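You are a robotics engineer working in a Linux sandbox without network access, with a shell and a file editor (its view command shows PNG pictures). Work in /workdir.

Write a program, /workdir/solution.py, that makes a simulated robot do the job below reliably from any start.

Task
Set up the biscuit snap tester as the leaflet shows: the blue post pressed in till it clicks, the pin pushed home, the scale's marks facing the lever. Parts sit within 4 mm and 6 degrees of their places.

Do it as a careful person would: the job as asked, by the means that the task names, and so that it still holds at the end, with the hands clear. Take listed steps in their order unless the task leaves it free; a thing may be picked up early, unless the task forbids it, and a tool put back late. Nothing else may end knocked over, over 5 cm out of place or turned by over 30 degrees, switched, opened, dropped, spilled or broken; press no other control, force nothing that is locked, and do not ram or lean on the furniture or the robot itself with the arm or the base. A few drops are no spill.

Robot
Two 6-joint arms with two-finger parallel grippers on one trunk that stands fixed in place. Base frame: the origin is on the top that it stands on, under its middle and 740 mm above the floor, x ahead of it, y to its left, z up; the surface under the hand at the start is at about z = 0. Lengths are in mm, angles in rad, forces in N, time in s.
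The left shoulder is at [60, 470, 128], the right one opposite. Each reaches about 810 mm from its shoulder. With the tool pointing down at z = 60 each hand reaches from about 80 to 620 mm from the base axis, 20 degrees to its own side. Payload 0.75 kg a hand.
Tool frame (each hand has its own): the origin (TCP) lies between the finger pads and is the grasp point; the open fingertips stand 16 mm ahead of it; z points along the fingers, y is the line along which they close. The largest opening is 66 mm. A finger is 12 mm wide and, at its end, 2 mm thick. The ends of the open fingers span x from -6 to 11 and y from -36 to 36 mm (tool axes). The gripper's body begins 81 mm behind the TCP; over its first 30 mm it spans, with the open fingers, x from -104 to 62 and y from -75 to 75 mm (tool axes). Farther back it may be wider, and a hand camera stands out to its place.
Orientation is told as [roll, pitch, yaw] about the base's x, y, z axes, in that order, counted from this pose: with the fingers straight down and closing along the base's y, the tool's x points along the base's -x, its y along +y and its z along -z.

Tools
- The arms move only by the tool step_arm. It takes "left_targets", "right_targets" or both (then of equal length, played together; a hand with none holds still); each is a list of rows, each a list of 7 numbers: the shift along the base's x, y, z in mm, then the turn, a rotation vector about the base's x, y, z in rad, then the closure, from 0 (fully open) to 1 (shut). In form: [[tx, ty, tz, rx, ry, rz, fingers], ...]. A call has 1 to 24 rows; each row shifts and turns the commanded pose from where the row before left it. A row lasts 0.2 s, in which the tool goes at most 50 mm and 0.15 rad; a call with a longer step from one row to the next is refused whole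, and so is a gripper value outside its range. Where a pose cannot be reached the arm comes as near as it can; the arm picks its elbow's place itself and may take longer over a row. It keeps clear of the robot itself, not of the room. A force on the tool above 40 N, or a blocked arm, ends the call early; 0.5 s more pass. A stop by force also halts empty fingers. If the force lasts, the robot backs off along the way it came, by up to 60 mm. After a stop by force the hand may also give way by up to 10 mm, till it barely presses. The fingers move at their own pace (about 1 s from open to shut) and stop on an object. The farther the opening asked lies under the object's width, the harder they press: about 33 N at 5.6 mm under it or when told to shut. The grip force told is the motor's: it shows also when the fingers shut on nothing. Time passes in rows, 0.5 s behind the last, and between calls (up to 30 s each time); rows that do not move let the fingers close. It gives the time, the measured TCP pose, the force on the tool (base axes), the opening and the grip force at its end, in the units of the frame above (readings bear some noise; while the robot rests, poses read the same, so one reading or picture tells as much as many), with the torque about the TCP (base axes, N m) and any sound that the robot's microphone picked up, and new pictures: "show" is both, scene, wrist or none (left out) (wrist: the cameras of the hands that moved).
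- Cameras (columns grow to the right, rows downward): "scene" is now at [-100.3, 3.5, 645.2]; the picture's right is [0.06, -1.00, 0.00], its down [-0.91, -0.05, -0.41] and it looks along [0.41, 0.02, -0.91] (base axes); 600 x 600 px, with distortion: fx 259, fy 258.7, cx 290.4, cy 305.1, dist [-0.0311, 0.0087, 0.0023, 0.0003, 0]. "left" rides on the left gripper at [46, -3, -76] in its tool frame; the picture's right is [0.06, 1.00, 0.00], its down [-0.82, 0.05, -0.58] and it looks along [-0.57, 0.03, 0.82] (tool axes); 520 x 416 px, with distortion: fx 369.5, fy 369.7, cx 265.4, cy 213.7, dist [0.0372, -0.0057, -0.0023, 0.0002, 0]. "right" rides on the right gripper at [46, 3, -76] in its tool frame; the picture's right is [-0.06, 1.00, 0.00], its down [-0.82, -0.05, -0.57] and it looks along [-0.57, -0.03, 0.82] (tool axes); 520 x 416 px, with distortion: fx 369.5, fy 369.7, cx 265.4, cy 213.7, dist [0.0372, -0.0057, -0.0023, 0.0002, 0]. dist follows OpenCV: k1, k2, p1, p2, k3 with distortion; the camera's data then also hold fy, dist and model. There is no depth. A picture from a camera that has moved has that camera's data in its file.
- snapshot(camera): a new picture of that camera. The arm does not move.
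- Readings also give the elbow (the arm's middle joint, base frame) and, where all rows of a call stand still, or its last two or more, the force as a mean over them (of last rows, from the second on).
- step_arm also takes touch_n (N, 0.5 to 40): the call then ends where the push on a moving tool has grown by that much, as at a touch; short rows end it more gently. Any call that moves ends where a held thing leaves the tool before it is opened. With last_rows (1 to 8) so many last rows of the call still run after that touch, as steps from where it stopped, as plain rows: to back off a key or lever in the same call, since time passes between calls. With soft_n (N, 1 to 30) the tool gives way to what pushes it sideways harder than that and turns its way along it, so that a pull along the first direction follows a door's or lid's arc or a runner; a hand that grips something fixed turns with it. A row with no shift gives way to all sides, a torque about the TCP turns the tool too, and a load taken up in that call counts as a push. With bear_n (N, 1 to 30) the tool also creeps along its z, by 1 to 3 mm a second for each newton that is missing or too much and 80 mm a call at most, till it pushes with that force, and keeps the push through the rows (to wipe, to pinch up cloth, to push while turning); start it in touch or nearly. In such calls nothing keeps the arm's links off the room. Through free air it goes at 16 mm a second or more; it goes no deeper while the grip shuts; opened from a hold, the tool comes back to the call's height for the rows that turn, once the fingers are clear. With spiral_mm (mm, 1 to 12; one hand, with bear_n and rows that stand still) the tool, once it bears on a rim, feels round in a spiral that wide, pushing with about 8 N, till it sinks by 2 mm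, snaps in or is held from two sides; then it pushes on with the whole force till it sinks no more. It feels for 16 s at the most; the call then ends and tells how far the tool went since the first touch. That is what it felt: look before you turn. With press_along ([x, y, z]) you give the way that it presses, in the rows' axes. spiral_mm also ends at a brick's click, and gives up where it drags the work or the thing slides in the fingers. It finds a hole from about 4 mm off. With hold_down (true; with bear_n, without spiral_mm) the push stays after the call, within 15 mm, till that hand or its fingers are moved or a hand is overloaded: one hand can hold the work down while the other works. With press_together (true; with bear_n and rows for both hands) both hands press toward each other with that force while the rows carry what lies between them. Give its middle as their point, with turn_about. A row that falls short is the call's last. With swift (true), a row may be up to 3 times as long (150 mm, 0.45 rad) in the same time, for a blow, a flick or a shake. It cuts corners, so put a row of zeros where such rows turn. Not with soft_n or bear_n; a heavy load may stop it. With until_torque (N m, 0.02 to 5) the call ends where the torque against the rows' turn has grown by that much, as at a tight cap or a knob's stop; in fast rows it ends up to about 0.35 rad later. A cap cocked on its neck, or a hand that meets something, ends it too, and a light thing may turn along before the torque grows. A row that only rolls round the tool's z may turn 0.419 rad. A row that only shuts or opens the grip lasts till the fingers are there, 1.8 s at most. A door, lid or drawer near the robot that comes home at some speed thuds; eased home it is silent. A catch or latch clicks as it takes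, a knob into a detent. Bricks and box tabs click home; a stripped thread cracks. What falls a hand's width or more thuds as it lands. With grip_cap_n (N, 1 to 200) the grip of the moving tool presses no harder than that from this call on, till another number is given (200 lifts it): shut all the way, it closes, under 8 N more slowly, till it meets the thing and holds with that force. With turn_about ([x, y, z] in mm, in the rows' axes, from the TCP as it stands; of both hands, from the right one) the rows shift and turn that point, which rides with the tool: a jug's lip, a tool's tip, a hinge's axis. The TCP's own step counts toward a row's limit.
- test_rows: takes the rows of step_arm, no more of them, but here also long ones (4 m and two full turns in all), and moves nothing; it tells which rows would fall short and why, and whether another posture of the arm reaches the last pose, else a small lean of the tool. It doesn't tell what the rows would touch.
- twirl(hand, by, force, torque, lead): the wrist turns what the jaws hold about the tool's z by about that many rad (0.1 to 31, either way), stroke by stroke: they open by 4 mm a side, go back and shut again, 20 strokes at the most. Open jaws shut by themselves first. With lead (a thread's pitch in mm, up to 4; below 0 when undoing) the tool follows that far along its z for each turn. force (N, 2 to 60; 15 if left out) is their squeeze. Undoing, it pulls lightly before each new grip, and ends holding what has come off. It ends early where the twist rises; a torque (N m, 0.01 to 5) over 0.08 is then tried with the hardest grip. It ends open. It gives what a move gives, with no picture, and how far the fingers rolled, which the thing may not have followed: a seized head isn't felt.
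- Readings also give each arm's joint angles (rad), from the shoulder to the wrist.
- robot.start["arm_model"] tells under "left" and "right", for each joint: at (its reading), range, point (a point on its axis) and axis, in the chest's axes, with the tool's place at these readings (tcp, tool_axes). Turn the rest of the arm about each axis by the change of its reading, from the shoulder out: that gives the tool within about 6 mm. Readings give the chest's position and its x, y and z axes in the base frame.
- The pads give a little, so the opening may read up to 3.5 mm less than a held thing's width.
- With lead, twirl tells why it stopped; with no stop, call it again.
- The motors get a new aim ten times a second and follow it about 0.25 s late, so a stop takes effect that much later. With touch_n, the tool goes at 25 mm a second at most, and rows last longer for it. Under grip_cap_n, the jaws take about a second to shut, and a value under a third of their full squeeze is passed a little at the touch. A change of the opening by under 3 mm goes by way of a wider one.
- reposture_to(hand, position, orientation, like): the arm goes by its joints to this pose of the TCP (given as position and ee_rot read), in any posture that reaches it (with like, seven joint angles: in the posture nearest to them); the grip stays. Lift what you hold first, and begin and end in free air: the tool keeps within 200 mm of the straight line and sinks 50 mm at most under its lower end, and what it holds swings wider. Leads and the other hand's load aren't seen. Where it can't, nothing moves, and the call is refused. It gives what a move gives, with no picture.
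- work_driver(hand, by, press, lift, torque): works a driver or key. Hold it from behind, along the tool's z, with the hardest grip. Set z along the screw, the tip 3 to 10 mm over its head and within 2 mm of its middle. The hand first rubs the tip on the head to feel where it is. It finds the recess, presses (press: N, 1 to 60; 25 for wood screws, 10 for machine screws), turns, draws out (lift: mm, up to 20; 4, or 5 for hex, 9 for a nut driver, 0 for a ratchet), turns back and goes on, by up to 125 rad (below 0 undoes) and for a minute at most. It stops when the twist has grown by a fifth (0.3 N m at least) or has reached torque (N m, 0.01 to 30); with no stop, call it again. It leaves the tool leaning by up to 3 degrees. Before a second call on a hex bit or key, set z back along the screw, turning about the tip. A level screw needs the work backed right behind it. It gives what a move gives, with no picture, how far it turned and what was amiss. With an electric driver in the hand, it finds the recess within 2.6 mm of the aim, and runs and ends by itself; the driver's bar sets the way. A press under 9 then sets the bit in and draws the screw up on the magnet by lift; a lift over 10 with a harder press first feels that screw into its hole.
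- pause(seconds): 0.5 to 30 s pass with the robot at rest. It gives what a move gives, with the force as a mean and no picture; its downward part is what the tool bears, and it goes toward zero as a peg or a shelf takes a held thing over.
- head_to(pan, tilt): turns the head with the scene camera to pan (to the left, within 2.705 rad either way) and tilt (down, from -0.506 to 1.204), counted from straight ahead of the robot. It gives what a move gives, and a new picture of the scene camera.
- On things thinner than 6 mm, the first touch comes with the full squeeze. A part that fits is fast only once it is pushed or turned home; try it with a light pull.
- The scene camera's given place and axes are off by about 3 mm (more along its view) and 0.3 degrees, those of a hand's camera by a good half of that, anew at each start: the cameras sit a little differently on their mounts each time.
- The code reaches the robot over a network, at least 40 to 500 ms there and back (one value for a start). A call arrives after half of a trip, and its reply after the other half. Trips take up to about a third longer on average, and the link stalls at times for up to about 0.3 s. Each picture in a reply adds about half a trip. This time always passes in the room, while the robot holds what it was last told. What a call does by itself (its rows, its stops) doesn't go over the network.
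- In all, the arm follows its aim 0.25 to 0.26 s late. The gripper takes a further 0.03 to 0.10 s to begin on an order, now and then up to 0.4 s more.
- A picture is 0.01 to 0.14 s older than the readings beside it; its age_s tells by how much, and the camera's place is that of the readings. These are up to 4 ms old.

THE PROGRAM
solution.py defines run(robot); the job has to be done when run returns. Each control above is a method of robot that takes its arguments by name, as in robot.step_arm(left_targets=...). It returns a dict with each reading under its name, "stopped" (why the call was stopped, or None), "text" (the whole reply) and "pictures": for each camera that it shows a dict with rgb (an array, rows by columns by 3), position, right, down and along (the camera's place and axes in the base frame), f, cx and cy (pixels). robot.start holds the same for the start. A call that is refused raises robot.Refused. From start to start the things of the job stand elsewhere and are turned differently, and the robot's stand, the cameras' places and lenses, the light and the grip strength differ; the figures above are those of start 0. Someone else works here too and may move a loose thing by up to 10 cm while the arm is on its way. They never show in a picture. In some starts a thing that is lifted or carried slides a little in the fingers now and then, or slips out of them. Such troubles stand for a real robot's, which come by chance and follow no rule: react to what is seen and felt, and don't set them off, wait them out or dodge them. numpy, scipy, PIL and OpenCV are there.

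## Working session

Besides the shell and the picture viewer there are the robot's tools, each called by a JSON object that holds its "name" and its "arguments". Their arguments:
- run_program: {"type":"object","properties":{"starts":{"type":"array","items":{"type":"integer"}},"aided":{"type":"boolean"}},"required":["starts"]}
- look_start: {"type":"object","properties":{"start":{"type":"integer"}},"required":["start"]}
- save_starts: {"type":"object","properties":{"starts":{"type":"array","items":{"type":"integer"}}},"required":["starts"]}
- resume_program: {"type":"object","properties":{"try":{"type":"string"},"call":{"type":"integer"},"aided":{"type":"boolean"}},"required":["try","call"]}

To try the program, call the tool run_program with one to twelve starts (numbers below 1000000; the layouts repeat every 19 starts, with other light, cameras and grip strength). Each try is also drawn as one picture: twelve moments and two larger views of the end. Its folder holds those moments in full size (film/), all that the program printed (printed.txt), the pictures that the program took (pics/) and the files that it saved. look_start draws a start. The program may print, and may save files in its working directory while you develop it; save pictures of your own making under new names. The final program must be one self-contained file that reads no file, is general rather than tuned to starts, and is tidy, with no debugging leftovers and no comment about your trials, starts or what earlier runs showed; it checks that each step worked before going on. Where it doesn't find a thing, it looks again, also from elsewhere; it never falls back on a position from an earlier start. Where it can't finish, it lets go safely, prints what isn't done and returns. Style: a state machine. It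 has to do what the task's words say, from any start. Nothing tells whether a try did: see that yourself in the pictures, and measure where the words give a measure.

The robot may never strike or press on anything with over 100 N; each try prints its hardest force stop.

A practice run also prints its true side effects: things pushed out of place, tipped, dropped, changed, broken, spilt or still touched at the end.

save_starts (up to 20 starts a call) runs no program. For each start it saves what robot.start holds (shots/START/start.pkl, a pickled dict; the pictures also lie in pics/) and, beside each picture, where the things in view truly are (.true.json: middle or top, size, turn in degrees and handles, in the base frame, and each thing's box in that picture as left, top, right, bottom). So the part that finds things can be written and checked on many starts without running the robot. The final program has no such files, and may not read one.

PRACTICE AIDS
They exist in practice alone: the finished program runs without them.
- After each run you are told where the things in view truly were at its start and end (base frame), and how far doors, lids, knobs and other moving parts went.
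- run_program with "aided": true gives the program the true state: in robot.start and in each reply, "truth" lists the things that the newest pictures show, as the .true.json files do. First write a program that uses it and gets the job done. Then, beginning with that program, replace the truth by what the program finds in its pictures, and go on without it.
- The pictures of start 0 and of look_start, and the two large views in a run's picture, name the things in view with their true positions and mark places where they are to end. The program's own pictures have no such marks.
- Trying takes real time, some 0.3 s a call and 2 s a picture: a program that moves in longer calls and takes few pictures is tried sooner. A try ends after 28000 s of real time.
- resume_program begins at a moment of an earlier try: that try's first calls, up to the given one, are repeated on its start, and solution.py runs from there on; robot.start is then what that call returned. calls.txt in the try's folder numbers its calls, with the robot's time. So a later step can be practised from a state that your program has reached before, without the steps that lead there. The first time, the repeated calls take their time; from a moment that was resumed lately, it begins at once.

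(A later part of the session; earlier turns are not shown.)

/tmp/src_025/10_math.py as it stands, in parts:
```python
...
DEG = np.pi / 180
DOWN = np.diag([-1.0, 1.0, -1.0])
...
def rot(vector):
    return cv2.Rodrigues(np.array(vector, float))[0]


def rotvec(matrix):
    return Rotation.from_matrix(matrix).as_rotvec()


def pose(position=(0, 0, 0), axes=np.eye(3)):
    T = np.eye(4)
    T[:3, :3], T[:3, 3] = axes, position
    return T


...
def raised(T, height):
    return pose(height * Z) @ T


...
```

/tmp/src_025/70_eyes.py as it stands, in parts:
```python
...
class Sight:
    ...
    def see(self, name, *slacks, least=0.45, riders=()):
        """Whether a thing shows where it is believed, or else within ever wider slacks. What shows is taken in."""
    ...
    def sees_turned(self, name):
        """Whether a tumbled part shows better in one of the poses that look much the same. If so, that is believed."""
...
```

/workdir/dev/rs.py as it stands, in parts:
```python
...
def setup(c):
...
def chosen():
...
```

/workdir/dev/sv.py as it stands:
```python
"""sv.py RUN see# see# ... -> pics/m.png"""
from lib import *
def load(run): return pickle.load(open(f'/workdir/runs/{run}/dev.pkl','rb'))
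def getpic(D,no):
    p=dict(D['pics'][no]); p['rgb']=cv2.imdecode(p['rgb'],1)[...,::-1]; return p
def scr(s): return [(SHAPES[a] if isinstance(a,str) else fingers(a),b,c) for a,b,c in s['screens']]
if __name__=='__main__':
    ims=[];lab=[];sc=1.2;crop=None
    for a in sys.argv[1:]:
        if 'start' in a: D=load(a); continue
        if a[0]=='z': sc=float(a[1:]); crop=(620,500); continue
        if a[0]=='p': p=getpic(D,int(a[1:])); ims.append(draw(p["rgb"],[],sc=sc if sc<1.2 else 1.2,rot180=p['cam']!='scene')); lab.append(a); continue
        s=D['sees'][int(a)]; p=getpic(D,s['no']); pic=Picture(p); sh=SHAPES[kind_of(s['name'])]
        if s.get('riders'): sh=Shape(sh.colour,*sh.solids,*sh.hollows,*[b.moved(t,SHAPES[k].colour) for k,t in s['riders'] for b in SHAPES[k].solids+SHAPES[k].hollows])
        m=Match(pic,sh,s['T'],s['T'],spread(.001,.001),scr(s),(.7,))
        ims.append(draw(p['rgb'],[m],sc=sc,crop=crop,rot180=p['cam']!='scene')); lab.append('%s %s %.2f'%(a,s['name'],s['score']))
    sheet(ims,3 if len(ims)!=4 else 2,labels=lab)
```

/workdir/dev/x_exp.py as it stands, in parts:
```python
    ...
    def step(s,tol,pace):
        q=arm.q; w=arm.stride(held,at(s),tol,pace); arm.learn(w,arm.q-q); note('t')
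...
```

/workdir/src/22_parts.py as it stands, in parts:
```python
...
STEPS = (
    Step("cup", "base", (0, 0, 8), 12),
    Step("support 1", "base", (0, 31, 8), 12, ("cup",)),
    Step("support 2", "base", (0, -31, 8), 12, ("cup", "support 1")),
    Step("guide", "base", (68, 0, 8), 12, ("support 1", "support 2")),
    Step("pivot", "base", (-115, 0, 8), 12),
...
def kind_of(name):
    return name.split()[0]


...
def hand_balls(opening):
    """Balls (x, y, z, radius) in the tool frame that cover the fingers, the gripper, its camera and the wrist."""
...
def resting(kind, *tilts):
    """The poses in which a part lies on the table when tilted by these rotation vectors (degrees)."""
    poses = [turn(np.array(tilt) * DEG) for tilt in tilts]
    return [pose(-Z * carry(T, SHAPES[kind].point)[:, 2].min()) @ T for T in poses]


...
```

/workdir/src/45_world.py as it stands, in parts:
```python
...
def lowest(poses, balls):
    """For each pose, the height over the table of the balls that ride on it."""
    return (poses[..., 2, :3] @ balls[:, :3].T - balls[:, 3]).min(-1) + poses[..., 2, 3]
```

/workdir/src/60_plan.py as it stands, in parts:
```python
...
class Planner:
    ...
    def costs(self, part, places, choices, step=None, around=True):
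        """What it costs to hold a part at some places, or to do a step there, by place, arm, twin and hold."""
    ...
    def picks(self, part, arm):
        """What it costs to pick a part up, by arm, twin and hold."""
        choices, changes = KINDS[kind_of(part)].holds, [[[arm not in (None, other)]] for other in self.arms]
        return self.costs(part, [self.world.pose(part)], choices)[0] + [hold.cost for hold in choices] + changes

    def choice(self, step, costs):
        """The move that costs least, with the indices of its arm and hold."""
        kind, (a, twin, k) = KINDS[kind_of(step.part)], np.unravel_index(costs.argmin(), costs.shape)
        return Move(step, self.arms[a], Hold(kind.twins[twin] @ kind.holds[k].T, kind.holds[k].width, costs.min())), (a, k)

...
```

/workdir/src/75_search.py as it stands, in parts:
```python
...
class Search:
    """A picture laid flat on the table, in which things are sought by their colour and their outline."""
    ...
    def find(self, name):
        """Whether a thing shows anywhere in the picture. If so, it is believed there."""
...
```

```bash
cd /workdir && cat src/70_eyes.py src/75_search.py; cat dev/rq; cat dev/x_drop.py
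```

```text
# ---------------------------------------------------------------- looking with the hands

SLIP = spread((2, 0.5, 3), (1.2, 6, 1.2))  # how a part may slide in the fingers
SHOVE = spread((4, 4, 0.1), (0.1, 0.1, 2))  # how a thing on the table may have been pushed
RATTLE = spread((0.1, 0.1, 0.02), 0.05)  # how a seated part may shift between two looks


class Sight:
    """One picture, in which known things are looked for near their believed places."""

    FINE, COARSE = spread(0.12, 0.12), spread(0.7, 0.4)  # how far one thing's match is trusted, and a group's

    def __init__(self, world, camera, data, screens=()):
        self.world, self.camera, self.picture, self.fixed = world, camera, Picture(data), list(screens)

    def screens(self, names, shape, T):
        """The other things that may hide some of a shape."""
        target, found = carry(T, shape.middle), list(self.fixed)
        for other in self.world.things([*names, "mast"]):
            screen, place = SHAPES[kind_of(other)], self.world.pose(other, self.camera)
            shares = np.linspace(0.05, 1, 20)
            if (screen.distance(carry(inv(place), shares[:, None] * target)) < shares * shape.radius + 10).any():
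                found.append((screen, place, 0.5))
        return found

    def find(self, name, riders, slack=0):
        """The best match of a thing; slack (its parent's axes) widens the search."""
        axes = np.kron(np.eye(2), self.world.pose(self.world.parent[name], self.camera)[:3, :3])
        cov = 2 * self.world.doubt(name, self.camera) + spread(0.4, 0.2) + axes @ (slack * np.ones((6, 6))) @ axes.T
        shape, T = self.world.laden(name, riders), self.world.pose(name, self.camera)
        return match(self.picture, shape, T, cov, self.screens([name, *riders], shape, T))

    def trust(self, name, found, floor=FINE):
        floor = about(found.T[:3, :3] @ found.outline.local.mean(0), floor)
        if name == "lever" and abs(inv(found.T)[1, 3]) < 30:  # its place along its length shows only from the side
            floor[:3, :3] += 100 * np.outer(found.T[:3, 0], found.T[:3, 0])
        soften = np.linalg.inv(np.eye(6) + found.information @ floor)
        self.world.fuse(name, self.camera, found.T, soften @ found.information, soften @ found.pull)
        self.world.settle(name)

    def see(self, name, *slacks, least=0.45, riders=()):
        """Whether a thing shows where it is believed, or else within ever wider slacks. What shows is taken in."""
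        found, moved = self.find(name, riders), 0
        for k, slack in enumerate(slacks):
            if found.merit < 0.9 - 0.1 * (k + bool(riders)):
                other = self.find(name, riders, slack)
                if other.merit > max(found.merit + 0.04 * (k + 1), 0.55) and other.support > found.support:
                    found, moved = other, slack
        good = found.merit > least and found.length > 60
        if good:
            self.world.loosen(name, moved)
            self.trust(name, found, self.COARSE if riders else self.FINE)
        return good

    def see_laden(self, name, riders, least=0.45):
        """Whether a thing shows with the parts on it. They are first found as one, then each by itself."""
        if not self.see(name, SHOVE, least=least, riders=riders):
            return False
        for other in riders:
            self.world.loosen(other, RATTLE)
        for other in (*riders, name) if riders else ():
            found = self.find(other, ())
            if found.merit > 0.6 and found.length > 60 and found.surprise < 12:
                self.trust(other, found)
            elif found.length > 250 and other != name:
                self.see(other, spread(1, 1.5), least=0.72)
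        return True

    def sees_turned(self, name):
        """Whether a tumbled part shows better in one of the poses that look much the same. If so, that is believed."""
        world, kind, votes = self.world, kind_of(name), []
        if kind not in LIKENESSES or world.parent[name] or (name not in world.strayed and world.pose(name)[2, 2] > 0.7):
            return False
        middle = SHAPES[kind].middle
        poses = world.pose(name) @ pose(middle) @ LIKENESSES[kind] @ pose(-middle)
        for T in poses:
            world.local[name] = T
            found = self.find(name, ())
            votes.append(max(found.merit - 0.4, 0) * found.length * (0.9 if votes else 1))
        world.local[name] = poses[np.argmax(votes)]
        return np.argmax(votes) > 0

    def see_load(self, arm):
        """Whether the held part shows between the fingers."""
        slip = about(PADS[:3, 3] - arm.held[:3, 3], SLIP)
        return self.see(arm.load, slip, 7 * slip)

    def sees_band(self):
        """Whether the scale's side that is turned to the camera bears the red band; None if it shows too little."""
        T = self.world.pose("scale", self.camera)
        eye = inv(T)[:3, 3]
        points = carry(T, RED_BAND * (1, -np.sign(eye[1]), 1))
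        for screen, place, grow in self.screens(["scale"], SHAPES["scale"], T):
            points = points[~screen.hides(inv(place)[:3, 3], carry(inv(place), points), grow)]
        pixels = self.picture.project(points)
        pixels = pixels[self.picture.within(pixels)]
        if len(pixels) < 9 or abs(unit(eye - RED_BAND.mean(0))[1]) < 0.25:
            return None
        return sample(self.picture.colour("red", True), pixels[None]).mean() > 0.3


def overview(robot, world, pan, tilt):
    """A new picture from the head's camera."""
    data = robot.head_to(pan=pan, tilt=tilt)["pictures"]["scene"]
    world.drive["head"] = camera_pose(data)
    return Sight(world, "scene", data)


def glance(arm):
    """A new picture from an arm's camera."""
    arm.send([], rest=1, show="wrist")
    hand = (fingers(round(arm.width + 1.5 * bool(arm.load))), arm.world.pose(arm.side, arm.camera), 1.0)
    return Sight(arm.world, arm.camera, arm.reply["pictures"][arm.side], [hand])


def viewpoint(arm, point, distance, lean=-10, unlike=()):
    """A free tool pose from which the camera looks at a point, not from certain directions; None if there is none."""
    spot = arm.world.pose(arm.camera, arm.side)[:3, 3] + distance * rot(-30 * DEG * Y) @ Z
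    yaws, leans = np.array(list(product(range(0, 360, 15), range(-25, 30, 10)))).T
    tools = np.array([pose(point, rot(Z * a * DEG) @ DOWN @ rot(-Y * b * DEG)) @ pose(-spot) for a, b in zip(yaws, leans)])
    cost = arm.chain.strain(tools) + ((leans - lean) / 25) ** 2 + 0.2 * norm(arm.chain.joints(tools) - arm.q)
    cost += np.where(np.minimum(arm.world.room(tools, arm.balls()), lowest(tools, arm.balls())) > 25, 0, np.inf)
    cost += sum(3 * ramp(tools[:, :3, 0] @ way, 0.2, 1) for way in unlike)
    return tools[cost.argmin()] if np.isfinite(cost.min()) else None



@dataclass
class Find:
    """A place where a thing may be: its match, the guess that led there (None for its old place) and that guess's leeway."""

    merit: float
    match: Match = None
    guess: np.ndarray = None
    leeway: np.ndarray = 0

    def __gt__(self, other):
        return self.merit > other.merit


class Search:
    """A picture laid flat on the table, in which things are sought by their colour and their outline."""

    CELL = 3.0
    TABLE = np.stack(np.meshgrid(np.arange(-75, 700, CELL), np.arange(-620, 620, CELL), [0], indexing="ij"), -1)[:, :, 0]

    def __init__(self, sight):
        self.sight, self.world, self.picture = sight, sight.world, sight.picture
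        self.eye, self.masks = self.world.pose(sight.camera), {}
        self.coarse = self.picture if sight.camera == "scene" else self.picture.halved()
        local = carry(inv(self.eye), self.TABLE)
        self.pixels = self.picture.project(local)
        self.shown = self.picture.within(self.pixels) & (local[..., 2] > 20)
        for screen, place, _ in sight.fixed:
            self.shown &= ~self.shadow(screen.solids, self.eye @ place, 12)
        self.light = light = sample(self.picture.rgb, self.pixels).mean(-1)
        usual = np.median(light[self.shown]) if self.shown.any() else 0
        table = cv2.medianBlur(np.where(self.shown, light, usual).clip(0, 255).astype(np.uint8), 91)
        self.bright = ramp((light + 10) / (np.minimum(table, 1.6 * usual) + 10), 1.15, 1.5)

    def shadow(self, blocks, T, grow=0):
        """The cells of the table that some blocks hide."""
        mask, eye = np.zeros(self.TABLE.shape[:2], np.uint8), self.eye[:3, 3]
        for block in blocks:
            points = carry(T, [rim[0] for rim in block.rims(8)])
            flat = eye + (points - eye) / np.maximum(1 - points[:, 2:] / eye[2], 0.08)
            cells = (flat - self.TABLE[0, 0])[:, 1::-1] / self.CELL
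            cv2.fillConvexPoly(mask, cv2.convexHull(np.round(8 * cells).astype(np.int32)), 1, shift=3)
        return cv2.dilate(mask, cv2.getStructuringElement(cv2.MORPH_ELLIPSE, (2 * int(grow / self.CELL) + 1,) * 2)) > 0

    def hidden(self, name):
        if name not in self.masks:
            self.masks[name] = self.shadow(SHAPES[kind_of(name)].solids, self.world.pose(name), 7)
        return self.masks[name]

    def evidence(self, colour, clear):
        """How much each clear cell looks like a thing of this colour. The dark carrier shows by its round rim."""
        if colour in Picture.HUES:
            return sample(self.picture.colour(colour), self.pixels) * clear
        if colour != "dark":
            return sample(self.picture.colour("white"), self.pixels) * self.bright * clear
        gx, gy = np.gradient(cv2.GaussianBlur(np.log(self.light + 25), (0, 0), 0.7))
        field = (gx + 1j * gy) ** 2 / (gx ** 2 + gy ** 2 + 0.02 ** 2) * clear
        x, y = np.mgrid[-12:13, -12:13] * self.CELL
        ring = np.exp(2j * np.arctan2(y, x) - ((np.hypot(x, y) - 26) / 6) ** 2)
        votes = cv2.filter2D(field.real, -1, ring.real) + cv2.filter2D(field.imag, -1, ring.imag)
        return cv2.dilate(ramp(votes / np.abs(ring).sum(), 0.03, 0.4), np.ones((7, 7)))

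    def blobs(self, evidence, size, most=7):
        """The places on the table with the most evidence for a thing of this radius."""
        blur = min(0.35 * size, 40) / self.CELL
        peaks = cv2.GaussianBlur(evidence.astype(np.float32), (0, 0), blur, borderType=cv2.BORDER_CONSTANT)
        if size < 100:
            peaks *= peaks == cv2.dilate(peaks, np.ones((5, 5)))
        for _ in range(most):
            cell = np.unravel_index(peaks.argmax(), peaks.shape)
            if peaks[cell] < 0.08:
                return
            yield self.TABLE[cell]
            peaks[norm(self.TABLE - self.TABLE[cell]) < min(0.7 * size, 100)] = 0

    def over(self, place, height):
        """The point at this height that hides a place on the table."""
        return place + (self.eye[:3, 3] - place) * height / self.eye[2, 3]

    def guesses(self, kind, shape, blob, rest):
        """The likeliest poses (camera frame) at which a thing that rests in this way would hide that place."""
        back, eye, found = inv(self.eye), self.eye[:3, 3], []
        pitch = np.clip(5 * norm(blob - eye) / (shape.radius * self.coarse.focal[0]) / DEG, 4, 18)
        middle = shape.bulk[0].middle if kind == "pin" else shape.middle
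        for T in headings(kind, rest, pitch):
            if kind == "leaflet" and T[0, 1] < 0.7:
                continue
            T = back @ pose(self.over(blob, carry(T, middle)[2]) - carry(T, middle)) @ T
            outline = Outline(self.coarse, shape, T, self.sight.fixed, 200)
            if len(outline.pixels) >= 12:
                shift, score = outline.best_shift(back[:3, :2].T, 0.55 * shape.radius)
                found.append((score, pose(shift) @ T))
        return [T for score, T in sorted(found, key=lambda guess: -guess[0])[:4] if score > 0.3]

    def filled(self, shape, T, evidence, clear):
        """How well the evidence fills a shape's shadow and keeps out of its surroundings."""
        inside, around = (self.shadow(shape.bulk, T, grow) & clear for grow in (0, 6 + 0.15 * shape.radius))
        return 2 * evidence[inside].sum() / (inside.sum() + evidence[around].sum() + 1e-6)

    def fits(self, name, shape, T, evidence, clear):
        """The finds that a guess (camera frame) leads to: lying flat, and leaning if it may."""
        world, axes, strayed = self.world, np.kron(np.eye(2), self.eye[:3, :3].T), name in self.world.strayed
        for leeway in world.leeways(name, self.eye @ T):
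            cov = axes @ (spread((6, 6, 1.5), (0.5, 0.5, 8)) + leeway) @ axes.T
            found = Match(self.picture, shape, T, T, cov, self.sight.screens([name], shape, T))
            flaws = 0.07 * leeway.any() + 0.3 * ramp(found.share - 0.2 * strayed, 0.65, 0.25)
            if strayed:
                flaws += 0.2 * ramp(world.room(self.eye @ found.T, part_balls(kind_of(name)), [name]), -4, -9)
            if name not in ("carrier", "lever", "leaflet"):
                flaws += 0.6 * max(0.9 - self.filled(shape, self.eye @ found.T, evidence, clear), 0)
            yield Find(found.merit - flaws, found, self.eye @ T, leeway)

    def scan(self, name, floors=()):
        """A thing's likeliest place on the free table, or also on these floors."""
        world, kind, best = self.world, kind_of(name), Find(0.0)
        shape = world.laden(name, world.riders(name))
        clear = self.shown & ~np.any([self.hidden(other) for other in world.things([name, *floors])], 0)
        evidence = self.evidence(shape.colour, clear)
        if kind == "scale":
            evidence = np.maximum(evidence, self.evidence("red", clear))
        for blob in self.blobs(evidence, shape.radius):
            heights = world.floors(self.over(blob, 30)) if floors else [0]
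            for height, (fallen, rest) in product(heights, enumerate(RESTS[kind])):
                for T in self.guesses(kind, shape, blob, raised(rest, height)):
                    new = max(self.fits(name, shape, T, evidence, clear))
                    new.merit -= bool(fallen) * min(0.02 + 12 / (new.match.length + 1), 0.12)
                    best = max(best, new)
                    if new.merit < max(best.merit, 0.6) - 0.25:
                        break
            if best.merit > (0.7 if shape.radius > 100 else 0.8):
                break
        return best

    def best(self, name):
        """A thing's likeliest place: on the table, where it belongs, or on something that it has fallen onto."""
        world, best = self.world, Find(0.0)
        if self.sight.camera != "scene" and world.parent[name] and world.known(world.parent[name]):
            found = self.sight.find(name, (), spread(3, 3))
            best = Find((found.merit + 0.05) * (found.length > 60 and found.merit > 0.6), found)
        for floors in [(), FLOORS][:1 + (name in world.strayed)]:
            if best.merit < 0.8:
                best = max(best, self.scan(name, floors))
        return best

    def find(self, name):
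        """Whether a thing shows anywhere in the picture. If so, it is believed there."""
        world, best = self.world, self.best(name)
        if best.merit < (0.68 if name == "carrier" else 0.56):
            return False
        if best.guess is None:
            world.missing.discard(name)
            world.loosen(name, spread(2, 2))
        else:
            world.stand(name, best.guess, 10, 15)
            world.loosen(name, best.leeway)
        self.sight.trust(name, best.match)
        world.loosen(name, spread((2, 2, 0), (0, 0, 80 / SHAPES[kind_of(name)].radius)) + 0.3 * best.leeway)
        self.masks.pop(name, None)
        return True
#!/bin/bash
export OMP_NUM_THREADS=1 OPENBLAS_NUM_THREADS=1; cd /workdir/dev; python3 rs.py "$@" | sed -E 's/  */ /g; s/True/T/; s/support/sup/; s/\[ /[/; s/([^0-9])0\./\1./g; s/ -?\.([] ])/ 0\1/g; s/up\[-?\. 0 1\.\]/UP/; s/ low -?\.[01]//; s/ sh1.00/ /' | cut -c1-130

# forced drops, to practise recovery: every part once, in the first rows of its first carry
class DR: todo=None; now=False; rng=None; nofit=False; out=[]
@wrap(Job,'carry')
def _(f,s):
    if DR.todo is None:
        DR.rng=np.random.default_rng(int(abs(np.asarray(s.robot.start['pictures']['scene']['rgb']).sum()))%100000+OPT.get('seed',0))
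        DR.todo=list(globals().get('DROPS',[x.part for x in STEPS]))
    DR.now=s.part in DR.todo and s.step is s.goal and (s.move.spot is None or s.tries<2)
    if DR.now: DR.todo.remove(s.part); s.tries=1
    try: r=f(s)
    finally: DR.now=False
    if r is State.FIT and (DR.nofit or globals().get('NOFIT')):
        L('  NOFIT ok',s.part); s.done.append(s.part); s.world.clicked=True
        return s.put_back()
    return r
@wrap(Job,'finish')
def _(f,s):
    p=s.goal.part
    if p not in s.done and not s.arm.load and p not in('lever','pin','carrier','large','medium','small') or (p=='pin' and p not in s.done and not s.arm.load):
        L('  GIVEUP',p); print('gave up',p); DR.nofit|=p not in('cup','scale')
        s.done.append(p); s.world.missing.discard(p); s.scale_read|=p=='scale'; s.world.clicked|=p=='pivot'
        for st in STEPS: st.marks=tuple(m for m in st.marks if m!=p and (not DR.nofit or s.world.parent[m]=='base'))
        return State.CHOOSE
    return f(s)
Job.MOST_UPSETS=60
@wrap(Arm,'send')
def _(f,s,orders,pace=1.0,rest=2,**o):
    if not DR.now: return f(s,orders,pace,rest,**o)
    DR.now=False; rows,_=s.rows(orders,pace); k=int(DR.rng.integers(0,11)); key=s.side+'_targets'; c=max(1-(s.width+10)/66,0)
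    rows+=[[0.]*7]*16
    s.take(s.robot.step_arm(**{key:[r[:6]+[1.] for r in rows[:k]]+[r[:6]+[c] for r in rows[k:k+2]]+[[0.]*6+[c]]*2+[[0.,0,25,0,0,0,c]]*2}))
    L('  DROP',s.load,'row',k,'of',len(rows)-16,'at',s.world.pose(s.load)[:3,3],'low %.0f'%(lowest(s.pose,s.balls())-50))
    s.take(s.robot.step_arm(**{key:[[0.]*6+[1.]]*3})); s.order,s.aim,s.aim_known=s.q,s.chain.tool(s.q),False; s.aim_at(s.q+s.leads(s.q).mean(0))
    raise Stopped
```

```bash
cd /workdir && cat src/50_arm.py src/78_fit.py
```

```text
# ---------------------------------------------------------------- moving an arm

class Stopped(Exception):
    """A move ended early."""


def lead(leads, step):
    """Each joint's lead for a step; one that is to stay still is ordered midway between its two leads."""
    return np.where(step > 1e-4, leads[1], np.where(step < -1e-4, leads[0], leads.mean(0)))


def weigh(goal, tolerance):
    """The matrix that turns an offset into shares of the tolerances (mm, degrees) along a goal's axes."""
    return np.kron(np.eye(2), goal[:3, :3].T) / (np.array(tolerance) * (1, 1, 1, DEG, DEG, DEG))[:, None]


class Arm:
    """An arm with its hand and camera. Its joints sag and stick, so each is ordered past its goal by a lead."""

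    # The leads (mrad) for turning back and forth: a fixed share, and one for each metre of lever of elbow, wrist and tool.
    LEADS = np.array([[(-2.4, -12, -6, -1.8, -3, -2.5), (0, -43, 0, 0, 0, 0), (0, -32, -30, 0, 0, 0), (0, -17, 4, -50, -35, 0)],
                      [(2.4, 8, 6, 1.8, 3.5, 2.5), (0, -3, 0, 0, 0, 0), (0, -14, -15, 0, 0, 0), (0, -12, -5, -50, -35, 0)]])
    STIFFNESS = np.array([50, 105, 120, 35, 30, 8]) * 1000  # N mm for each rad beyond it
    JOLT = np.array([0.7, 1.5, 1.5, 1, 1.2, 1]) / 1000  # the error of a small step
    CREEP = 0.12  # the pace of small steps
    SLANT = (1.5, 1.0, 1.0, 3.5, 2.0, 3.5)  # degrees by which a joint's reading may be off
    FLEX = spread(0.5, 0.25)  # what posture and load add to that
    SUBSETS = np.array(list(product((False, True), repeat=6))[1:])

    def __init__(self, robot, world, side):
        self.robot, self.world, self.side, self.camera = robot, world, side, side + " camera"
        self.sign = 1 if side == "left" else -1
        self.chain = Chain((60, 470 * self.sign, 128))
        self.nodes = [f"{side} joint {k}" for k in range(6)] + [side + " palm"]
        doubts = [spread(0.2, 0.1 + axis * slant) for axis, slant in zip(Chain.AXES, self.SLANT)] + [spread(1.5, 0.2)]
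        for node, parent, link, cov in zip(self.nodes, [None] + self.nodes, self.chain.links, doubts):
            world.put(node, parent, link, cov)
        world.loosen(self.nodes[0], spread(5, 0.3))
        world.put(side, self.nodes[-1], np.eye(4), self.FLEX)
        world.put("stand " + side, None, pose(self.chain.shoulder * (1, 1, 0)), spread(0, 0))
        self.aim, self.aim_known = self.read_pose(robot.start), False
        self.q = self.order = self.chain.joints(self.aim)
        self.learnt = np.zeros((2, 6))
        self.closure, self.load, self.calibrated, self.parked = 0.0, None, False, False
        self.take(robot.start)
        mount = inv(self.read_pose(robot.start)) @ camera_pose(robot.start["pictures"][side])
        world.put(self.camera, side, mount, spread(2, 0.2))

    def read_pose(self, reply):
        axes = Rotation.from_euler("xyz", reply[self.side + "_ee_rot"]).as_matrix()
        return pose(reply[self.side + "_position"], axes @ DOWN)

    def read_joints(self, reply):
        """The joint angles that best suit both the read angles and the read pose."""
        T = self.read_pose(reply)
        q = self.chain.joints(T)
        angles = np.delete(reply[self.side + "_joint angles"], 2) * np.where([1, 0, 0, 1, 0, 1], -self.sign, 1)
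        J = self.jacobian(T[:3, 3], q) / np.repeat([130, 1.4], 3)[:, None]
        return q + np.linalg.solve(J.T @ J + np.eye(6), angles - q) if norm(angles - q) < 0.05 else angles

    def take(self, reply):
        q = self.read_joints(reply)
        self.world.fade(self.side, np.exp(-0.01 - 1.5 * norm(q - self.q)), self.FLEX)
        self.q, self.reply, self.width = q, reply, reply[self.side + "_width"]
        self.world.hear(reply.get("heard"))
        for node, axis, angle in zip(self.nodes, Chain.AXES, q):
            self.world.drive[node] = turn(axis * angle)

    @property
    def pose(self):
        return self.world.pose(self.side)

    @property
    def held(self):
        return self.world.pose(self.load, self.side)

    def frames(self, q):
        """Where the joints and the tool truly are at the joint readings q."""
        links = [self.world.local[node] for node in self.nodes]
        return self.chain.frames(q, links[:-1] + [links[-1] @ self.world.local[self.side]])

    def solve(self, goal):
        """The joint readings at which the tool truly is at the goal, or nearest to it."""
        q = self.chain.nearest(goal)
        for _ in range(3):
            q = self.chain.nearest(goal @ inv(self.frames(q)[-1]) @ self.chain.tool(q))
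        return q

    def jacobian(self, point, q=None):
        axes = [(T[:3, :3] @ axis, T[:3, 3]) for T, axis in zip(self.frames(self.q if q is None else q), Chain.AXES)]
        return np.array([np.r_[np.cross(axis, point - origin), axis] for axis, origin in axes]).T

    def balls(self):
        """Balls in the tool frame that cover the hand and its load."""
        balls = hand_balls(round(self.width))
        if self.load:
            extra = part_balls(kind_of(self.load))
            balls = np.r_[balls, np.c_[carry(self.held, extra[:, :3]), extra[:, 3]]]
        return balls

    def rows(self, orders, pace):
        """Joint orders as rows of tool steps, rounded as the robot takes them, and the aim that they end in."""
        rows, aim = [], self.aim
        for start, end in zip([self.order] + orders, orders):
            tools = [self.chain.tool(q) for q in np.linspace(start, end, 9)]
            steps = np.array([offset(b, a) for a, b in zip(tools, tools[1:])])
            count = int(8 * max(norm(steps[:, :3]).max() / 42, norm(steps[:, 3:]).max() / 0.135) / pace) + 1
            for q in np.linspace(start, end, count + 1)[1:]:
                step = offset(self.chain.tool(q), aim)
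                step = np.r_[step[:3].round(1), step[3:].round(4)]
                rows.append([*step.tolist(), self.closure])
                aim = nudge(aim, step)
        return rows, aim

    def reaches(self, tool):
        """Whether the robot lets the hand come down to a pose near its own body."""
        if self.chain.body_room(tool) > 40:
            return True
        rows, _ = self.rows([self.solve(raised(tool, height)) for height in (150, 50, -5)], pace=3)
        return "fall short" not in self.robot.test_rows(**{self.side + "_targets": rows})["text"]

    def send(self, orders, pace=1.0, rest=2, **options):
        rows, self.aim = self.rows(orders, pace)
        rows += [[0.0] * 6 + [self.closure]] * rest
        self.order = [self.order, *orders][-1]
        for first in range(0, len(rows), 24):
            self.take(self.robot.step_arm(**{self.side + "_targets": rows[first:first + 24]}, **options))
            if self.reply["stopped"]:
                self.order, self.aim, self.aim_known = self.q, self.chain.tool(self.q), False
                raise Stopped
            if "out of reach" in self.reply["text"] or (first + 24 >= len(rows) and np.abs(self.order - self.q).max() > 0.25):
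                self.aim_at(self.q)
                raise Stopped

    def aim_at(self, q):
        """Orders joint angles near the present ones by their pose, so that the arm's aim is known exactly."""
        self.order, self.aim = q, self.chain.tool(q)
        with suppress(self.robot.Refused):
            self.take(self.robot.reposture_to(
                hand=self.side, position=self.aim[:3, 3].tolist(), like=list(self.reply[self.side + "_joint angles"]),
                orientation=Rotation.from_matrix(self.aim[:3, :3] @ DOWN).as_euler("xyz").tolist()))
            self.aim_known = True

    def leads(self, q):
        """How far the order must be off the readings q for each joint to turn back, and to turn forth."""
        frames = self.frames(q)
        levers = [-self.jacobian(frames[k][:3, 3], q)[2] for k in (2, 3, 6)]
        usual = (self.LEADS * np.r_[np.ones((1, 6)), np.array(levers) / 1000]).sum(1) / 1000
        return usual + self.learnt - WEIGHTS.get(self.load, 0) * levers[2] / self.STIFFNESS

    def follow(self, path, pace=1.0):
        """Goes through joint readings."""
        path, self.parked = [self.q] + list(path), False
        orders = []
        for start, end in zip(path, path[1:]):
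            ahead = start + lead(self.leads(start), end - start)
            if np.abs(ahead - (orders[-1] if orders else self.order)).max() > 0.004:
                orders.append(ahead)
            orders.append(end + lead(self.leads(end), end - start))
        self.send(orders, pace)

    def learn(self, wanted, moved):
        """After a small step in free air, what is left between order and reading renews the leads."""
        misses = np.clip(self.order - self.q - self.leads(self.q), -0.02, 0.02)
        for side, way in enumerate((-1, 1)):
            went = moved * way > np.where(wanted * way > 1e-4, 0.001, 0.004)
            self.learnt[side] += 0.3 * misses[side] * (went | (misses[side] * way > 0))
        self.learnt = np.clip(self.learnt, -0.02, 0.02)

    def glide(self, *goals, pace=1.0):
        """Takes the tool through poses along straight lines."""
        path = []
        for start, goal in zip((self.pose,) + goals, goals):
            step = offset(goal, start)
            count = int(norm(step[:3]) / 40) + 1
            path += [self.solve(nudge(start, step * (k + 1) / count)) for k in range(count)]
        self.follow(path, pace)

    def give(self, point, force):
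        """How much farther the joints must be ordered to lean on a point with a force."""
        return self.jacobian(point)[:3].T @ force / self.STIFFNESS

    def press(self, tip, goal, force=0 * Z):
        """Takes a frame that rides on the tool slowly to a goal, and leans on it there with a force."""
        self.follow([self.solve(goal @ inv(tip)) + self.give(goal[:3, 3], force)], self.CREEP)

    def stride(self, tip, goal, tolerance, force=0 * Z):
        """Takes one small step that brings a frame on the tool nearer to a goal, and returns the step that was meant.

        A joint is left still where the others can do its work within the tolerances (mm, degrees) along the goal's axes.
        """
        T, weights, leads, options = self.pose @ tip, weigh(goal, tolerance), self.leads(self.q), []
        error, J = weights @ offset(goal, T), weights @ self.jacobian(T[:3, 3])
        for used in self.SUBSETS:
            step = np.zeros(6)
            step[used] = np.linalg.solve(J[:, used].T @ J[:, used] + 30 * np.eye(used.sum()), J[:, used].T @ error)
            step = used * (np.clip(self.q + step, Chain.LOW - Chain.SPARE, Chain.HIGH + Chain.SPARE) - self.q)
            jolt = used * np.hypot(self.JOLT, 0.08 * (self.q + lead(leads, step) - self.order))
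            options.append((norm(error - J @ step) ** 2 + 0.5 * ((J * jolt) ** 2).sum(), step))
        step = min(options, key=lambda option: option[0])[1]
        self.follow([self.q + step + (step != 0) * self.give(T[:3, 3], force)], self.CREEP)
        return step

    def trim(self, tip, goal, tolerance, tries=6):
        """Whether a frame on the tool comes to a goal in free air, within tolerances."""
        for left in range(tries, -1, -1):
            there = np.abs(weigh(goal, tolerance) @ offset(goal, self.pose @ tip)).max() < 1
            if there or not left:
                return there
            start = self.q
            wanted = self.stride(tip, goal, tolerance)
            self.learn(wanted, self.q - start)

    def open(self, width):
        self.closure = float(np.clip(1 - width / 66, 0, 1))
        self.send([], rest=3)

    def shut(self, force):
        self.closure = 1.0
        self.send([], rest=4, grip_cap_n=force)

    def ease(self, force=0 * Z):
        """Takes all strain but this force off the joints."""
        self.send([self.q + self.leads(self.q).mean(0) + self.give(self.pose[:3, 3], force)], rest=0)

    def gaps(self, path, skip):
        """For joint readings along a path, how near the arm, the hand and its load come to anything."""
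        frames = np.array([self.frames(q) for q in path])
        forearm = np.array([(0, 0, z, 35) for z in range(-240, 0, 60)])
        return np.min([self.world.room(frames[:, -1], self.balls(), skip), lowest(frames[:, -1], self.balls()),
                       self.world.room(frames[:, 3], forearm, skip), self.chain.body_room(frames[:, -1])], 0)

    def travel(self, goal, margin=24):
        """Goes to a pose in free air: up, across and down. A load goes no higher than the things on the way ask for."""
        least = 30 if self.load or norm(offset(goal, self.pose)[:2]) < 120 else 130
        skip, balls, best = [self.load, "stand " + self.side], self.balls(), None
        for pull, height in sorted(product((0, 70, 150), range(least, 300, 25)), key=sum):
            ends = [pose(max(height - lowest(T, balls), 0) * Z) @ T for T in (self.pose, goal)]
            inward = [unit(self.chain.wrist(T) * (1, 1, 0)) * np.clip(norm(self.chain.wrist(T)[:2]) - 230, 0, pull)
                      for T in ends]
            corners = [self.q] + [self.solve(pose(-way) @ T) for T, way in zip(ends, inward)] + [self.solve(goal)]
            path = np.concatenate([np.linspace(a, b, int(np.abs(b - a).max() / 0.06) + 2)
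                                   for a, b in zip(corners, corners[1:])])
            gaps = self.gaps(path, skip)
            gone = np.cumsum(np.r_[0, norm(np.diff([self.chain.tool(q)[:3, 3] for q in path], axis=0))])
            asked = np.minimum(margin, np.minimum(gaps[0] + 0.25 * gone, gaps[-1] + 0.25 * (gone[-1] - gone)) - 4)
            if best is None or (gaps - asked).min() > best[0] + 1:
                best = (gaps - asked).min(), corners
            if best[0] >= -1:
                break
        corners = best[1]
        self.follow([b for a, b, c in zip(corners, corners[1:], corners[2:]) if min(norm(b - a), norm(c - b)) > 0.02]
                    + corners[-1:])
        if not self.aim_known:
            self.aim_at(self.order)

    def park(self):
        if not self.parked:
            self.aim_known = False
            self.travel(pose((280, 490 * self.sign, 250), DOWN))
            self.parked = True


# ---------------------------------------------------------------- seating a part

class Fitting:
    """The last millimetres of a step: the held part is lined up by sight and eased into its seat."""

    def __init__(self, arm, step):
        self.arm, self.world, self.step, self.kind = arm, arm.world, step, kind_of(step.part)

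    @property
    def seat(self):
        return self.world.seat(self.step)

    def error(self, tip=np.eye(4)):
        """Where a frame on the part lies, and how it is turned, in the frame of the seat."""
        return offset(inv(self.seat) @ self.world.pose(self.step.part) @ tip, np.eye(4))

    def short(self):
        """How far the part still is from its seat, along its way in."""
        return -self.error()[:3] @ self.step.way

    def engaged(self, depth=-1.0):
        """Whether the part is this deep on its way in, so that it can only go on or back."""
        error = self.error()
        return self.short() < self.step.depth - depth and norm(np.cross(error[:3], self.step.way)) < 12 and norm(error[3:]) < 1

    def bottom(self):
        """No part can be deeper than its seat: where it seems so, the belief is put right."""
        step, way = self.step, np.r_[self.step.way, 0, 0, 0]
        if self.short() < -0.5:
            raised_part = nudge(self.world.pose(step.part, step.host), (self.short() + 0.5) * way)
            self.world.fuse(step.part, step.host, raised_part, 25 * np.outer(way, way))

    def misfit(self):
        """Looks at the part in its seat, and tells how far off it is as a share of what is allowed; None if it does not show."""
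        world, step, sight = self.world, self.step, glance(self.arm)
        loose = {"lever": X, "pin": Y}.get(step.part, 0 * X)  # the way in which nothing but the hand has placed it
        world.put(step.part, step.host, pose(step.seat + loose * self.error()[:3]), spread(0.5 + 2 * loose, 0.7))
        if step.host in ("lever", "carrier"):
            world.loosen("lever", spread(0.3, (0.3, 0.5, 0.3)))
        sight.see_laden("base", step.marks)
        if not sight.see(step.part, spread(3, 3), spread((4, 4, 12), 6)):
            return None
        self.bottom()
        error = self.error()
        return max(norm(error[:3]) / 4, norm(error[3:]) / (6 * DEG), -error[:3] @ loose / 2)

    def before(self, short, aside=(0, 0, 0)):
        return self.seat @ pose(aside - short * np.array(self.step.way))

    def look(self):
        """Whether the part shows in the fingers, and the tester where it is believed."""
        sight = glance(self.arm)
        return all([sight.see_load(self.arm), sight.see_laden("base", self.step.marks)])

    def line_up(self, short, tolerance, tries=6, aside=(0, 0, 0), tip=np.eye(4)):
        return self.arm.trim(self.arm.held @ tip, self.before(short, aside) @ tip, tolerance, tries)

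    def go(self, wanted, tolerance, aside=(0, 0, 0), tip=np.eye(4), force=0.0):
        """Whether one stride takes the part on by a fair share of the wanted length."""
        start, push = self.short(), force * self.seat[:3, :3] @ self.step.way
        self.arm.stride(self.arm.held @ tip, self.before(start - wanted, aside) @ tip, tolerance, push)
        return start - self.short() > 0.3 * wanted

    def enter(self, stride, tolerance, tip=np.eye(4)):
        """Whether the part gets past the first touch. It goes on only while it is well in line."""
        stalls = 0
        for _ in range(14):
            if self.engaged(4) or stalls > 2:
                break
            share = ramp(norm(np.cross(self.error(tip)[:3], self.step.way)), 1.6 + self.engaged(2), 0.7)
            went = self.go(share * (stride + 0.3 * stalls), tolerance, tip=tip)
            stalls = max(stalls + (share > 0.5) * (-1 if went else 1), 0)
        return self.engaged(3)

    def advance(self, short, stride, tolerance, aside=(0, 0, 0)):
        """Whether the part goes on to this distance from its seat, in strides and without force."""
        stalls = 0
        while self.short() > short + 1 and stalls < 3:
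            left = self.short() - short
            stalls += not self.go(min(stride, left, 0.6 * left + 0.7), tolerance, aside, force=0.3 * stalls)
        return stalls < 3

    def back_out(self):
        self.arm.ease()
        way = self.seat[:3, :3] @ self.step.way
        for _ in range(8):
            left = self.step.depth + 7 - self.short()
            if left > 2:
                self.arm.press(np.eye(4), pose(-way * min(left, 12)) @ self.arm.pose)

    def run(self):
        """Whether the part went in far enough to let go of it."""
        way_in = {"biscuit": self.lay_biscuit, "lever": self.lay_lever, "pin": self.push_pin,
                  "large": self.thread, "medium": self.thread, "small": self.thread}.get(self.kind, self.plug)
        for attempt in range(5 if way_in == self.plug else 3):
            if attempt or (way_in == self.plug and self.engaged()):
                self.back_out()
            if way_in(attempt):
                return True
            if self.step.host != "base" and not self.world.clicked:
                break
        return False

    def corners(self, slopes):
        """The corners toward which the arm can tilt the part; the one farthest from the camera is liked best."""
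        ahead = -np.sign(carry(inv(self.seat), self.world.pose(self.arm.camera)[:3, 3]))
        ways = ahead * [(1, 1, 0), (1, -1, 0), (-1, 1, 0), (-1, -1, 0)]
        tools = [self.before(self.step.depth + 7) @ turn(np.cross(Z, way * slopes)) @ inv(self.arm.held) for way in ways]
        strains = self.arm.chain.strain(np.array([self.arm.chain.tool(self.arm.solve(tool)) for tool in tools]))
        return ways[np.argsort(strains + (0, 0.4, 0.8, 0.9))[:max(np.isfinite(strains).sum(), 1)]]

    def plug(self, attempt):
        """Tilted and set off, the part dips one corner into its pocket, slides to the pocket's corner and rights itself."""
        arm, depth, light = self.arm, self.step.depth, self.kind == "carrier"
        foot, swing = (np.array([2.8, 2.8, 0]), 20) if light else (SHAPES[self.kind].high * (1, 1, 0), 0.5)
        slopes = np.minimum(np.where(foot < foot.max(), 1.75, 1.25) / (foot + 0.01), 9 * DEG)
        ways = self.corners(slopes)
        way = ways[max(attempt - 1, 0) % len(ways)]
        tip, inset, tilt = pose(way * foot), min(2.2, 0.4 * foot[:2].min()), np.cross(Z, way * slopes)

        def aim(inset, sunk, share=1.0):
            return self.seat @ tip @ pose((depth - sunk) * Z - inset * way, rot(share * tilt))

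        def lean(goal, sideways, down):
            arm.press(arm.held @ tip, goal, self.seat[:3, :3] @ (sideways * way - down * Z) * (0.35 if light else 1))

        def sunk():
            return depth - self.error(tip)[2]

        def gaps():
            return (foot - self.error(tip)[:3] * way)[:2]

        arm.trim(arm.held @ tip, aim(inset, -7), (1.5, 1.5, 2, 1.2, 1.2, 2 * swing), 3)
        self.look()
        arm.trim(arm.held @ tip, aim(inset, -3), (0.9, 0.9, 1.5, 1.2, 1.2, swing), 5)
        for down in (0.3, 1):
            if sunk() < min(1.6, 0.2 * foot[:2].min()):
                lean(aim(inset, 3.5), 0, down)
        for sideways in (0.5, 1.2):
            if gaps().max() > 0.2 and gaps().min() > -1.2:
                lean(aim(-0.5, 3.5), sideways, 1.2)
        if gaps().min() < -1.2 and sunk() < 0.8:
            return False
        for k in range(6):
            deeper = min(sunk() + 3, depth)
            lean(aim(-0.5, deeper, min(ramp(deeper, 9, 2), ramp(k, 3, 0))), 0.8 * ramp(sunk(), 8, 3), 1 + 0.6 * k)
            if self.short() < 0.8 + light or (k >= 2 and sunk() < 2.5):
                break
        for down in (2, 3, 0):
            self.look()
            if sunk() < 3 or not down or (self.short() < 1.2 + light and norm(self.error()[3:5]) < 2.5 * DEG):
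                break
            lean(aim(0, depth, 0), 0, down)
        if self.short() > depth - 5 or norm(self.error()[3:5]) > 4 * DEG:
            return False
        for force in (6, 10, 14, 18):
            if self.kind == "pivot" and not self.world.clicked:
                arm.press(arm.held, self.seat, -force * Z)
        return True

    def lay_biscuit(self, _):
        self.line_up(self.step.depth + 5, (1, 1.5, 2, 1.5, 2, 1.5), 3)
        self.look()
        self.line_up(self.step.depth + 2, (0.6, 1, 1.2, 1, 2, 0.8))
        self.line_up(1, (0.9, 1.5, 1, 1.2, 3, 1.2), 3)
        return self.short() < 4

    def lay_lever(self, _):
        """The lever sinks into the slots with its counterweight well clear of the post, then slides up to it."""
        if not self.engaged(12):
            aside, tolerance = (-5, 0, 0), (1, 0.6, 1, 1.2, 0.6, 0.3)
            self.line_up(self.step.depth + 8, (2, 1, 2, 1.5, 1, 0.6), 3, aside)
            self.look()
            self.line_up(self.step.depth + 4, (1.5, 0.6, 1.5, 1.2, 0.7, 0.3), 6, aside)
            if not self.advance(12, 6, tolerance, aside):
                return False
            self.look()
            self.advance(1.5, 6, tolerance, aside)
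        stalls = 0
        for _ in range(7):
            start = self.error()[0]
            if abs(start) < 0.6 or stalls > 1:
                break
            wanted = np.clip(-start, -2.2, 2.2)
            self.arm.press(self.arm.held, self.before(min(self.short(), 1.5), X * (start + wanted)))
            stalls += (self.error()[0] - start) / wanted < 0.3
        return self.short() < 6

    def push_pin(self, _):
        """The pin bears slightly down on the post, so as not to lift it, and is wiggled where it sticks."""
        tip, stalls = pose(38 * Y), 0
        if not self.engaged(4):
            self.line_up(self.step.depth + 8, (1, 2, 1, 1, 10, 1), 4, tip=tip)
            self.look()
            self.line_up(self.step.depth + 2.5, (0.6, 1.5, 0.5, 0.8, 10, 0.8), 7, tip=tip)
            if not self.enter(3, (0.6, 1, 0.5, 1.3, 10, 1.3), tip):
                return False
        while self.short() > 0.5 and stalls < (7 if self.short() > 2 else 2) and self.world.clicked:
            wiggle, inside = 0.7 * bool(stalls) * rot(2.2 * stalls * Y) @ X, pose((19 + self.short() / 2) * Y)
            went = self.go(min(6, 0.7 * self.short() + 1.2), (0.6, 1, 0.5, 0.9, 10, 0.9), wiggle - 0.3 * Z, inside, 0.4 * stalls)
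            stalls = 0 if went else stalls + 1
        self.look()
        return self.short() < 11

    def thread(self, _):
        """A push on the lever's end would pull the blue post out, so a weight feels its way in short strides."""
        tolerance = (0.6, 0.6, 0.8, 1.8, 1.8, 25)
        if not self.engaged(4):
            self.line_up(self.step.depth + 7, (1.2, 1.2, 2, 1.5, 1.5, 15), 3)
            self.look()
            self.line_up(self.step.depth + 2.5, (0.6, 0.6, 1.5, 1.5, 1.5, 15))
            if not self.enter(1.7, tolerance):
                return False
        self.advance(0.5, 4, tolerance)
        return self.short() < 6
```

```bash
cd /workdir && cat dev/np_.py; cat dev/rs.py; dev/lp 025_start101 700 760 | head -60
```

```text
from rs import *
for c in chosen():
    w,arms,si,p=setup(c); name=c[2]; Search(si).find(name); T=w.pose(name); K=KINDS[kind_of(name)]
    print(c[0],name,T[:3,3],'axis',T[:3,2])
    for h in K.holds:
        for tw in K.twins:
            tool=T@tw@h.T
            if tool[2,2]>-.53: continue
            st=[max(a.chain.strain(tool),a.chain.strain(raised(tool,30))) for a in arms]
            if np.isinf(min(st)): continue
            b=hand_balls(h.width+4); body=b[b[:,3]>10]; fing=b[b[:,3]<10]
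            def worst(bb): return min((round(float(w.room(tool,bb,[x for x in w.things(lost=True) if x!=n])),1),n) for n in w.things([name]))
            print('  w%.0f lean %.0f'%(h.width,np.arctan2(-tool[2,0],-tool[2,2])/DEG),'strain',np.array(st),'low %.1f'%lowest(tool,b),worst(fing),worst(body))
"""rs.py [plan] [show] RUNGLOB[:pNo,pNo] [kinds]: re-run the searches after drops (and the planner) offline"""
from sv import *
import re as _re
from multiprocessing import Pool
def restore(b):
    d=pickle.loads(b); n=6*len(d['world']['rows']); c=np.zeros((n,n)); c[np.triu_indices(n)]=d['world']['cov']; d['world']['cov']=c+np.triu(c,1).T
    w=World(); w.__dict__.update(d['world']); arms=[]
    for x in d['arms']:
        a=Arm.__new__(Arm); a.__dict__.update(x); a.world=w; a.chain=Chain((60,470*a.sign,128)); a.reaches=lambda t:True; arms.append(a)
    return w,arms,d
_b=Search.best
def _best(s,*a): r=_b(s,*a); s.r=r; return r
Search.best=_best
def cases(run):
    out=[]; fresh=False
    for l in open(f'/workdir/runs/{run}/log.txt'):
        if 'RECOVER' in l: fresh=True; rec=int(l.split()[0])
        m=_re.search(r'^ *(\d+) .*search p(\d+) (.*?) (True|False) (\S+)',l)
        if m and 'rec' in locals(): out.append((run,int(m[2]),m[3],int(m[1]),rec,fresh,m[5])); fresh=False
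    return out
DS={}
def setup(c):
    run,no,name,call,rec,fresh,old=c
    if run not in DS: DS.clear(); DS[run]=load(run),pickle.load(open(f'/workdir/runs/{run}/states.pkl','rb'))
    D,S=DS[run]; p=getpic(D,no)
    w,arms,d=restore([b for n,s,b in S if n==rec and s=='RECOVER'][0]); arm=arms[d['arm']]
    if arm.load: w.attach(arm.load,None); arm.load=None
    w.lose(name)
    if p['cam']=='scene': w.drive['head']=camera_pose(p); si=Sight(w,'scene',p)
    else:
        arm=arms[p['cam']=='right']; mv=[m for m in D['moves'] if m['n']<=call and m['side']==arm.side][-1]
        w.fade(arm.side,np.exp(-0.01-1.5*norm(mv['q']-arm.q)),arm.FLEX); arm.q=mv['q']; arm.width=66
        for node,axis,angle in zip(arm.nodes,Chain.AXES,arm.q): w.drive[node]=turn(axis*angle)
        si=Sight(w,arm.camera,p,[(fingers(66),w.pose(arm.side,arm.camera),1.0)])
    return w,arms,si,p
def one(c):
    run,no,name,call,rec,fresh,old=c; w,arms,si,p=setup(c); t=time.process_time(); se=Search(si); ok=se.find(name); T0=w.pose(name); ok and si.sees_turned(name); turned=norm(offset(w.pose(name),T0)[3:])/DEG; turned>1 and (setattr(se.r,'match',si.find(name,())),si.see(name)); T=w.pose(name)
    txt='%s p%d %s %s %.2f (was %s) %.1fs'%(run[4:].replace('start',''),no,name,ok,se.r.merit,old,time.process_time()-t)
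    if ok:
        txt+=' TURNED %.0f %.2f'%(turned,se.r.match.merit) if turned>1 else ''; txt+=' sh%.2f%s'%(se.r.match.share,'L'*bool(np.any(se.r.leeway))+'H'*(se.r.guess is None))+' z%.0f up%s low %.1f'%(T[2,3],T[2,:3],lowest(T,part_balls(kind_of(name))))
        if 'plan' in sys.argv:
            t=time.process_time(); m=Planner(w,arms).plan([s for s in STEPS if s.part==name][0])
            txt+=' NOPLAN' if m is None else ' plan %s w%.0f c%.1f %s'%(getattr(getattr(m,'step',None),'part',''),m.hold.width,m.hold.cost,'relay' if m.spot is not None else '')
            txt+=' %.0fs'%(time.process_time()-t)
    im=draw(p['rgb'],[se.r.match] if se.r.match else [],sc=2,crop=(400,330),rot180=p['cam']!='scene').resize((400,330)) if 'show' in sys.argv else None
    return txt,im
def chosen():
    C=[]
    kinds=[a for a in sys.argv[1:] if a in KINDS]
    for a in sys.argv[1:]:
        if a[0]=='0':
            g,_,nos=a.partition(':')
            for d in sorted(glob.glob('/workdir/runs/'+g)):
                C+=[c for c in cases(os.path.basename(d)) if (str(c[1]) in nos.split(',') if nos else c[5]) and kind_of(c[2]) in (kinds or KINDS)]
    return C
if __name__=='__main__':
    cv2.setNumThreads(1); ims=[];lab=[]
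    for t,im in Pool(2).imap(one,chosen(),3): print(t,flush=True); ims.append(im); lab.append(t[:40])
    if 'show' in sys.argv: sheet(ims,4,labels=lab)
700 SEEK carrier right
702 search p142 carrier True .82 [260.6 -330.6 30.4] up -.45
702 CHOOSE carrier right
702 SEEK carrier right
704 search p143 carrier True .82 [259.7 -330.4 30.4] up -.45
704 CHOOSE carrier right
704 SEEK carrier right
706 search p144 carrier True .82 [259.2 -330.7 30.4] up -.45
706 CHOOSE carrier right
707 !! test_rows None {'every row is in reach': ''} []
707 plan small right w 28 lean -35 cost 1.0 [158.7 -347.6 16.2] spot [245 -175 0]
707 APPROACH small right
710 #601 p145 small .83 s0 l393 [.8 -1.1 0 -.1 .1 -4.3]
710 #603 p145 carrier .91 s0 l255 [.1 -.5 -1.1 .1 -.1 .1]
710 CHOOSE small right
710 SEEK carrier right
712 search p146 carrier True .77 [260 -330.4 30.4] up -.45
712 CHOOSE carrier right
712 SEEK carrier right
714 search p147 carrier True .78 [259.5 -330.5 30.4] up -.45
714 CHOOSE carrier right
715 !! test_rows None {'every row is in reach': ''} []
715 plan small right w 28 lean -25 cost 1.6 [156.4 -348.8 18] spot [245 -175 0]
715 APPROACH small right
717 #604 p148 small .91 s10 l361 [.3 .3 -3 .1 -.3 1.3]
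717 #606 p148 carrier .94 s3 l361 [.1 .9 -1.6 .2 -.1 0]
717 CHOOSE small right
717 SEEK carrier right
719 search p149 carrier True .80 [259.6 -330.5 30.4] up -.45
719 CHOOSE carrier right
719 FINISH carrier right
720 open 76.4 66.4
721 open 76.0 66.0
```

```bash
cd /workdir/dev && export OMP_NUM_THREADS=1 OPENBLAS_NUM_THREADS=1; cat > tp.py <<'E'
from rs import *
for c in chosen():
    w,arms,si,p=setup(c); name=c[2]; Search(si).find(name); si.sees_turned(name); si.see(name); T=w.pose(name)
    print(T.round(2))
    P=Planner(w,arms); step=[s for s in STEPS if s.part==name][0]
    pk=P.picks(name,None); print('picks',pk.min((1,2)))
    move,_=P.choice(step,pk); print(move.arm.side,move.hold.width,move.hold.cost)
    tilts = [rotvec(DOWN @ rot(roll * DEG * X) @ move.hold.T[:3, :3].T) / DEG for roll in (-57, 57)]
    rests=[raised(rest, 4) for rest in resting(kind_of(step.part), *tilts)]
    for r in rests:
        tool=r@move.hold.T; b=hand_balls(move.hold.width+4)
        print(r.round(2),tool[2,:3],'low',lowest(tool,b),lowest(tool,b[b[:,3]>10]))
    spots,tight=P.spots(name,rests); print(len(spots))
    cs=P.costs(name,spots,[move.hold],around=False); print(cs.min((0,2,3)))
E
python3 tp.py '025*95:95'
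```

```text
[[  -0.02   -1.     -0.    328.83]
 [  -1.      0.02   -0.   -348.99]
 [   0.      0.     -1.     27.03]
 [   0.      0.      0.      1.  ]]
picks [ inf 1.64]
right 12 1.6403311714697126
[[ 1.    0.    0.    0.  ]
 [ 0.   -0.54  0.84  0.  ]
 [ 0.   -0.84 -0.54 19.8 ]
 [ 0.    0.    0.    1.  ]] [ 0.    0.84 -0.54] low 8.7454469387526 8.7454469387526
[[ 1.    0.    0.    0.  ]
 [ 0.   -0.54 -0.84  0.  ]
 [ 0.    0.84 -0.54 19.8 ]
 [ 0.    0.    0.    1.  ]] [ 0.   -0.84 -0.54] low 8.745446938752586 8.745446938752586
493
[6.5 6.5]
```

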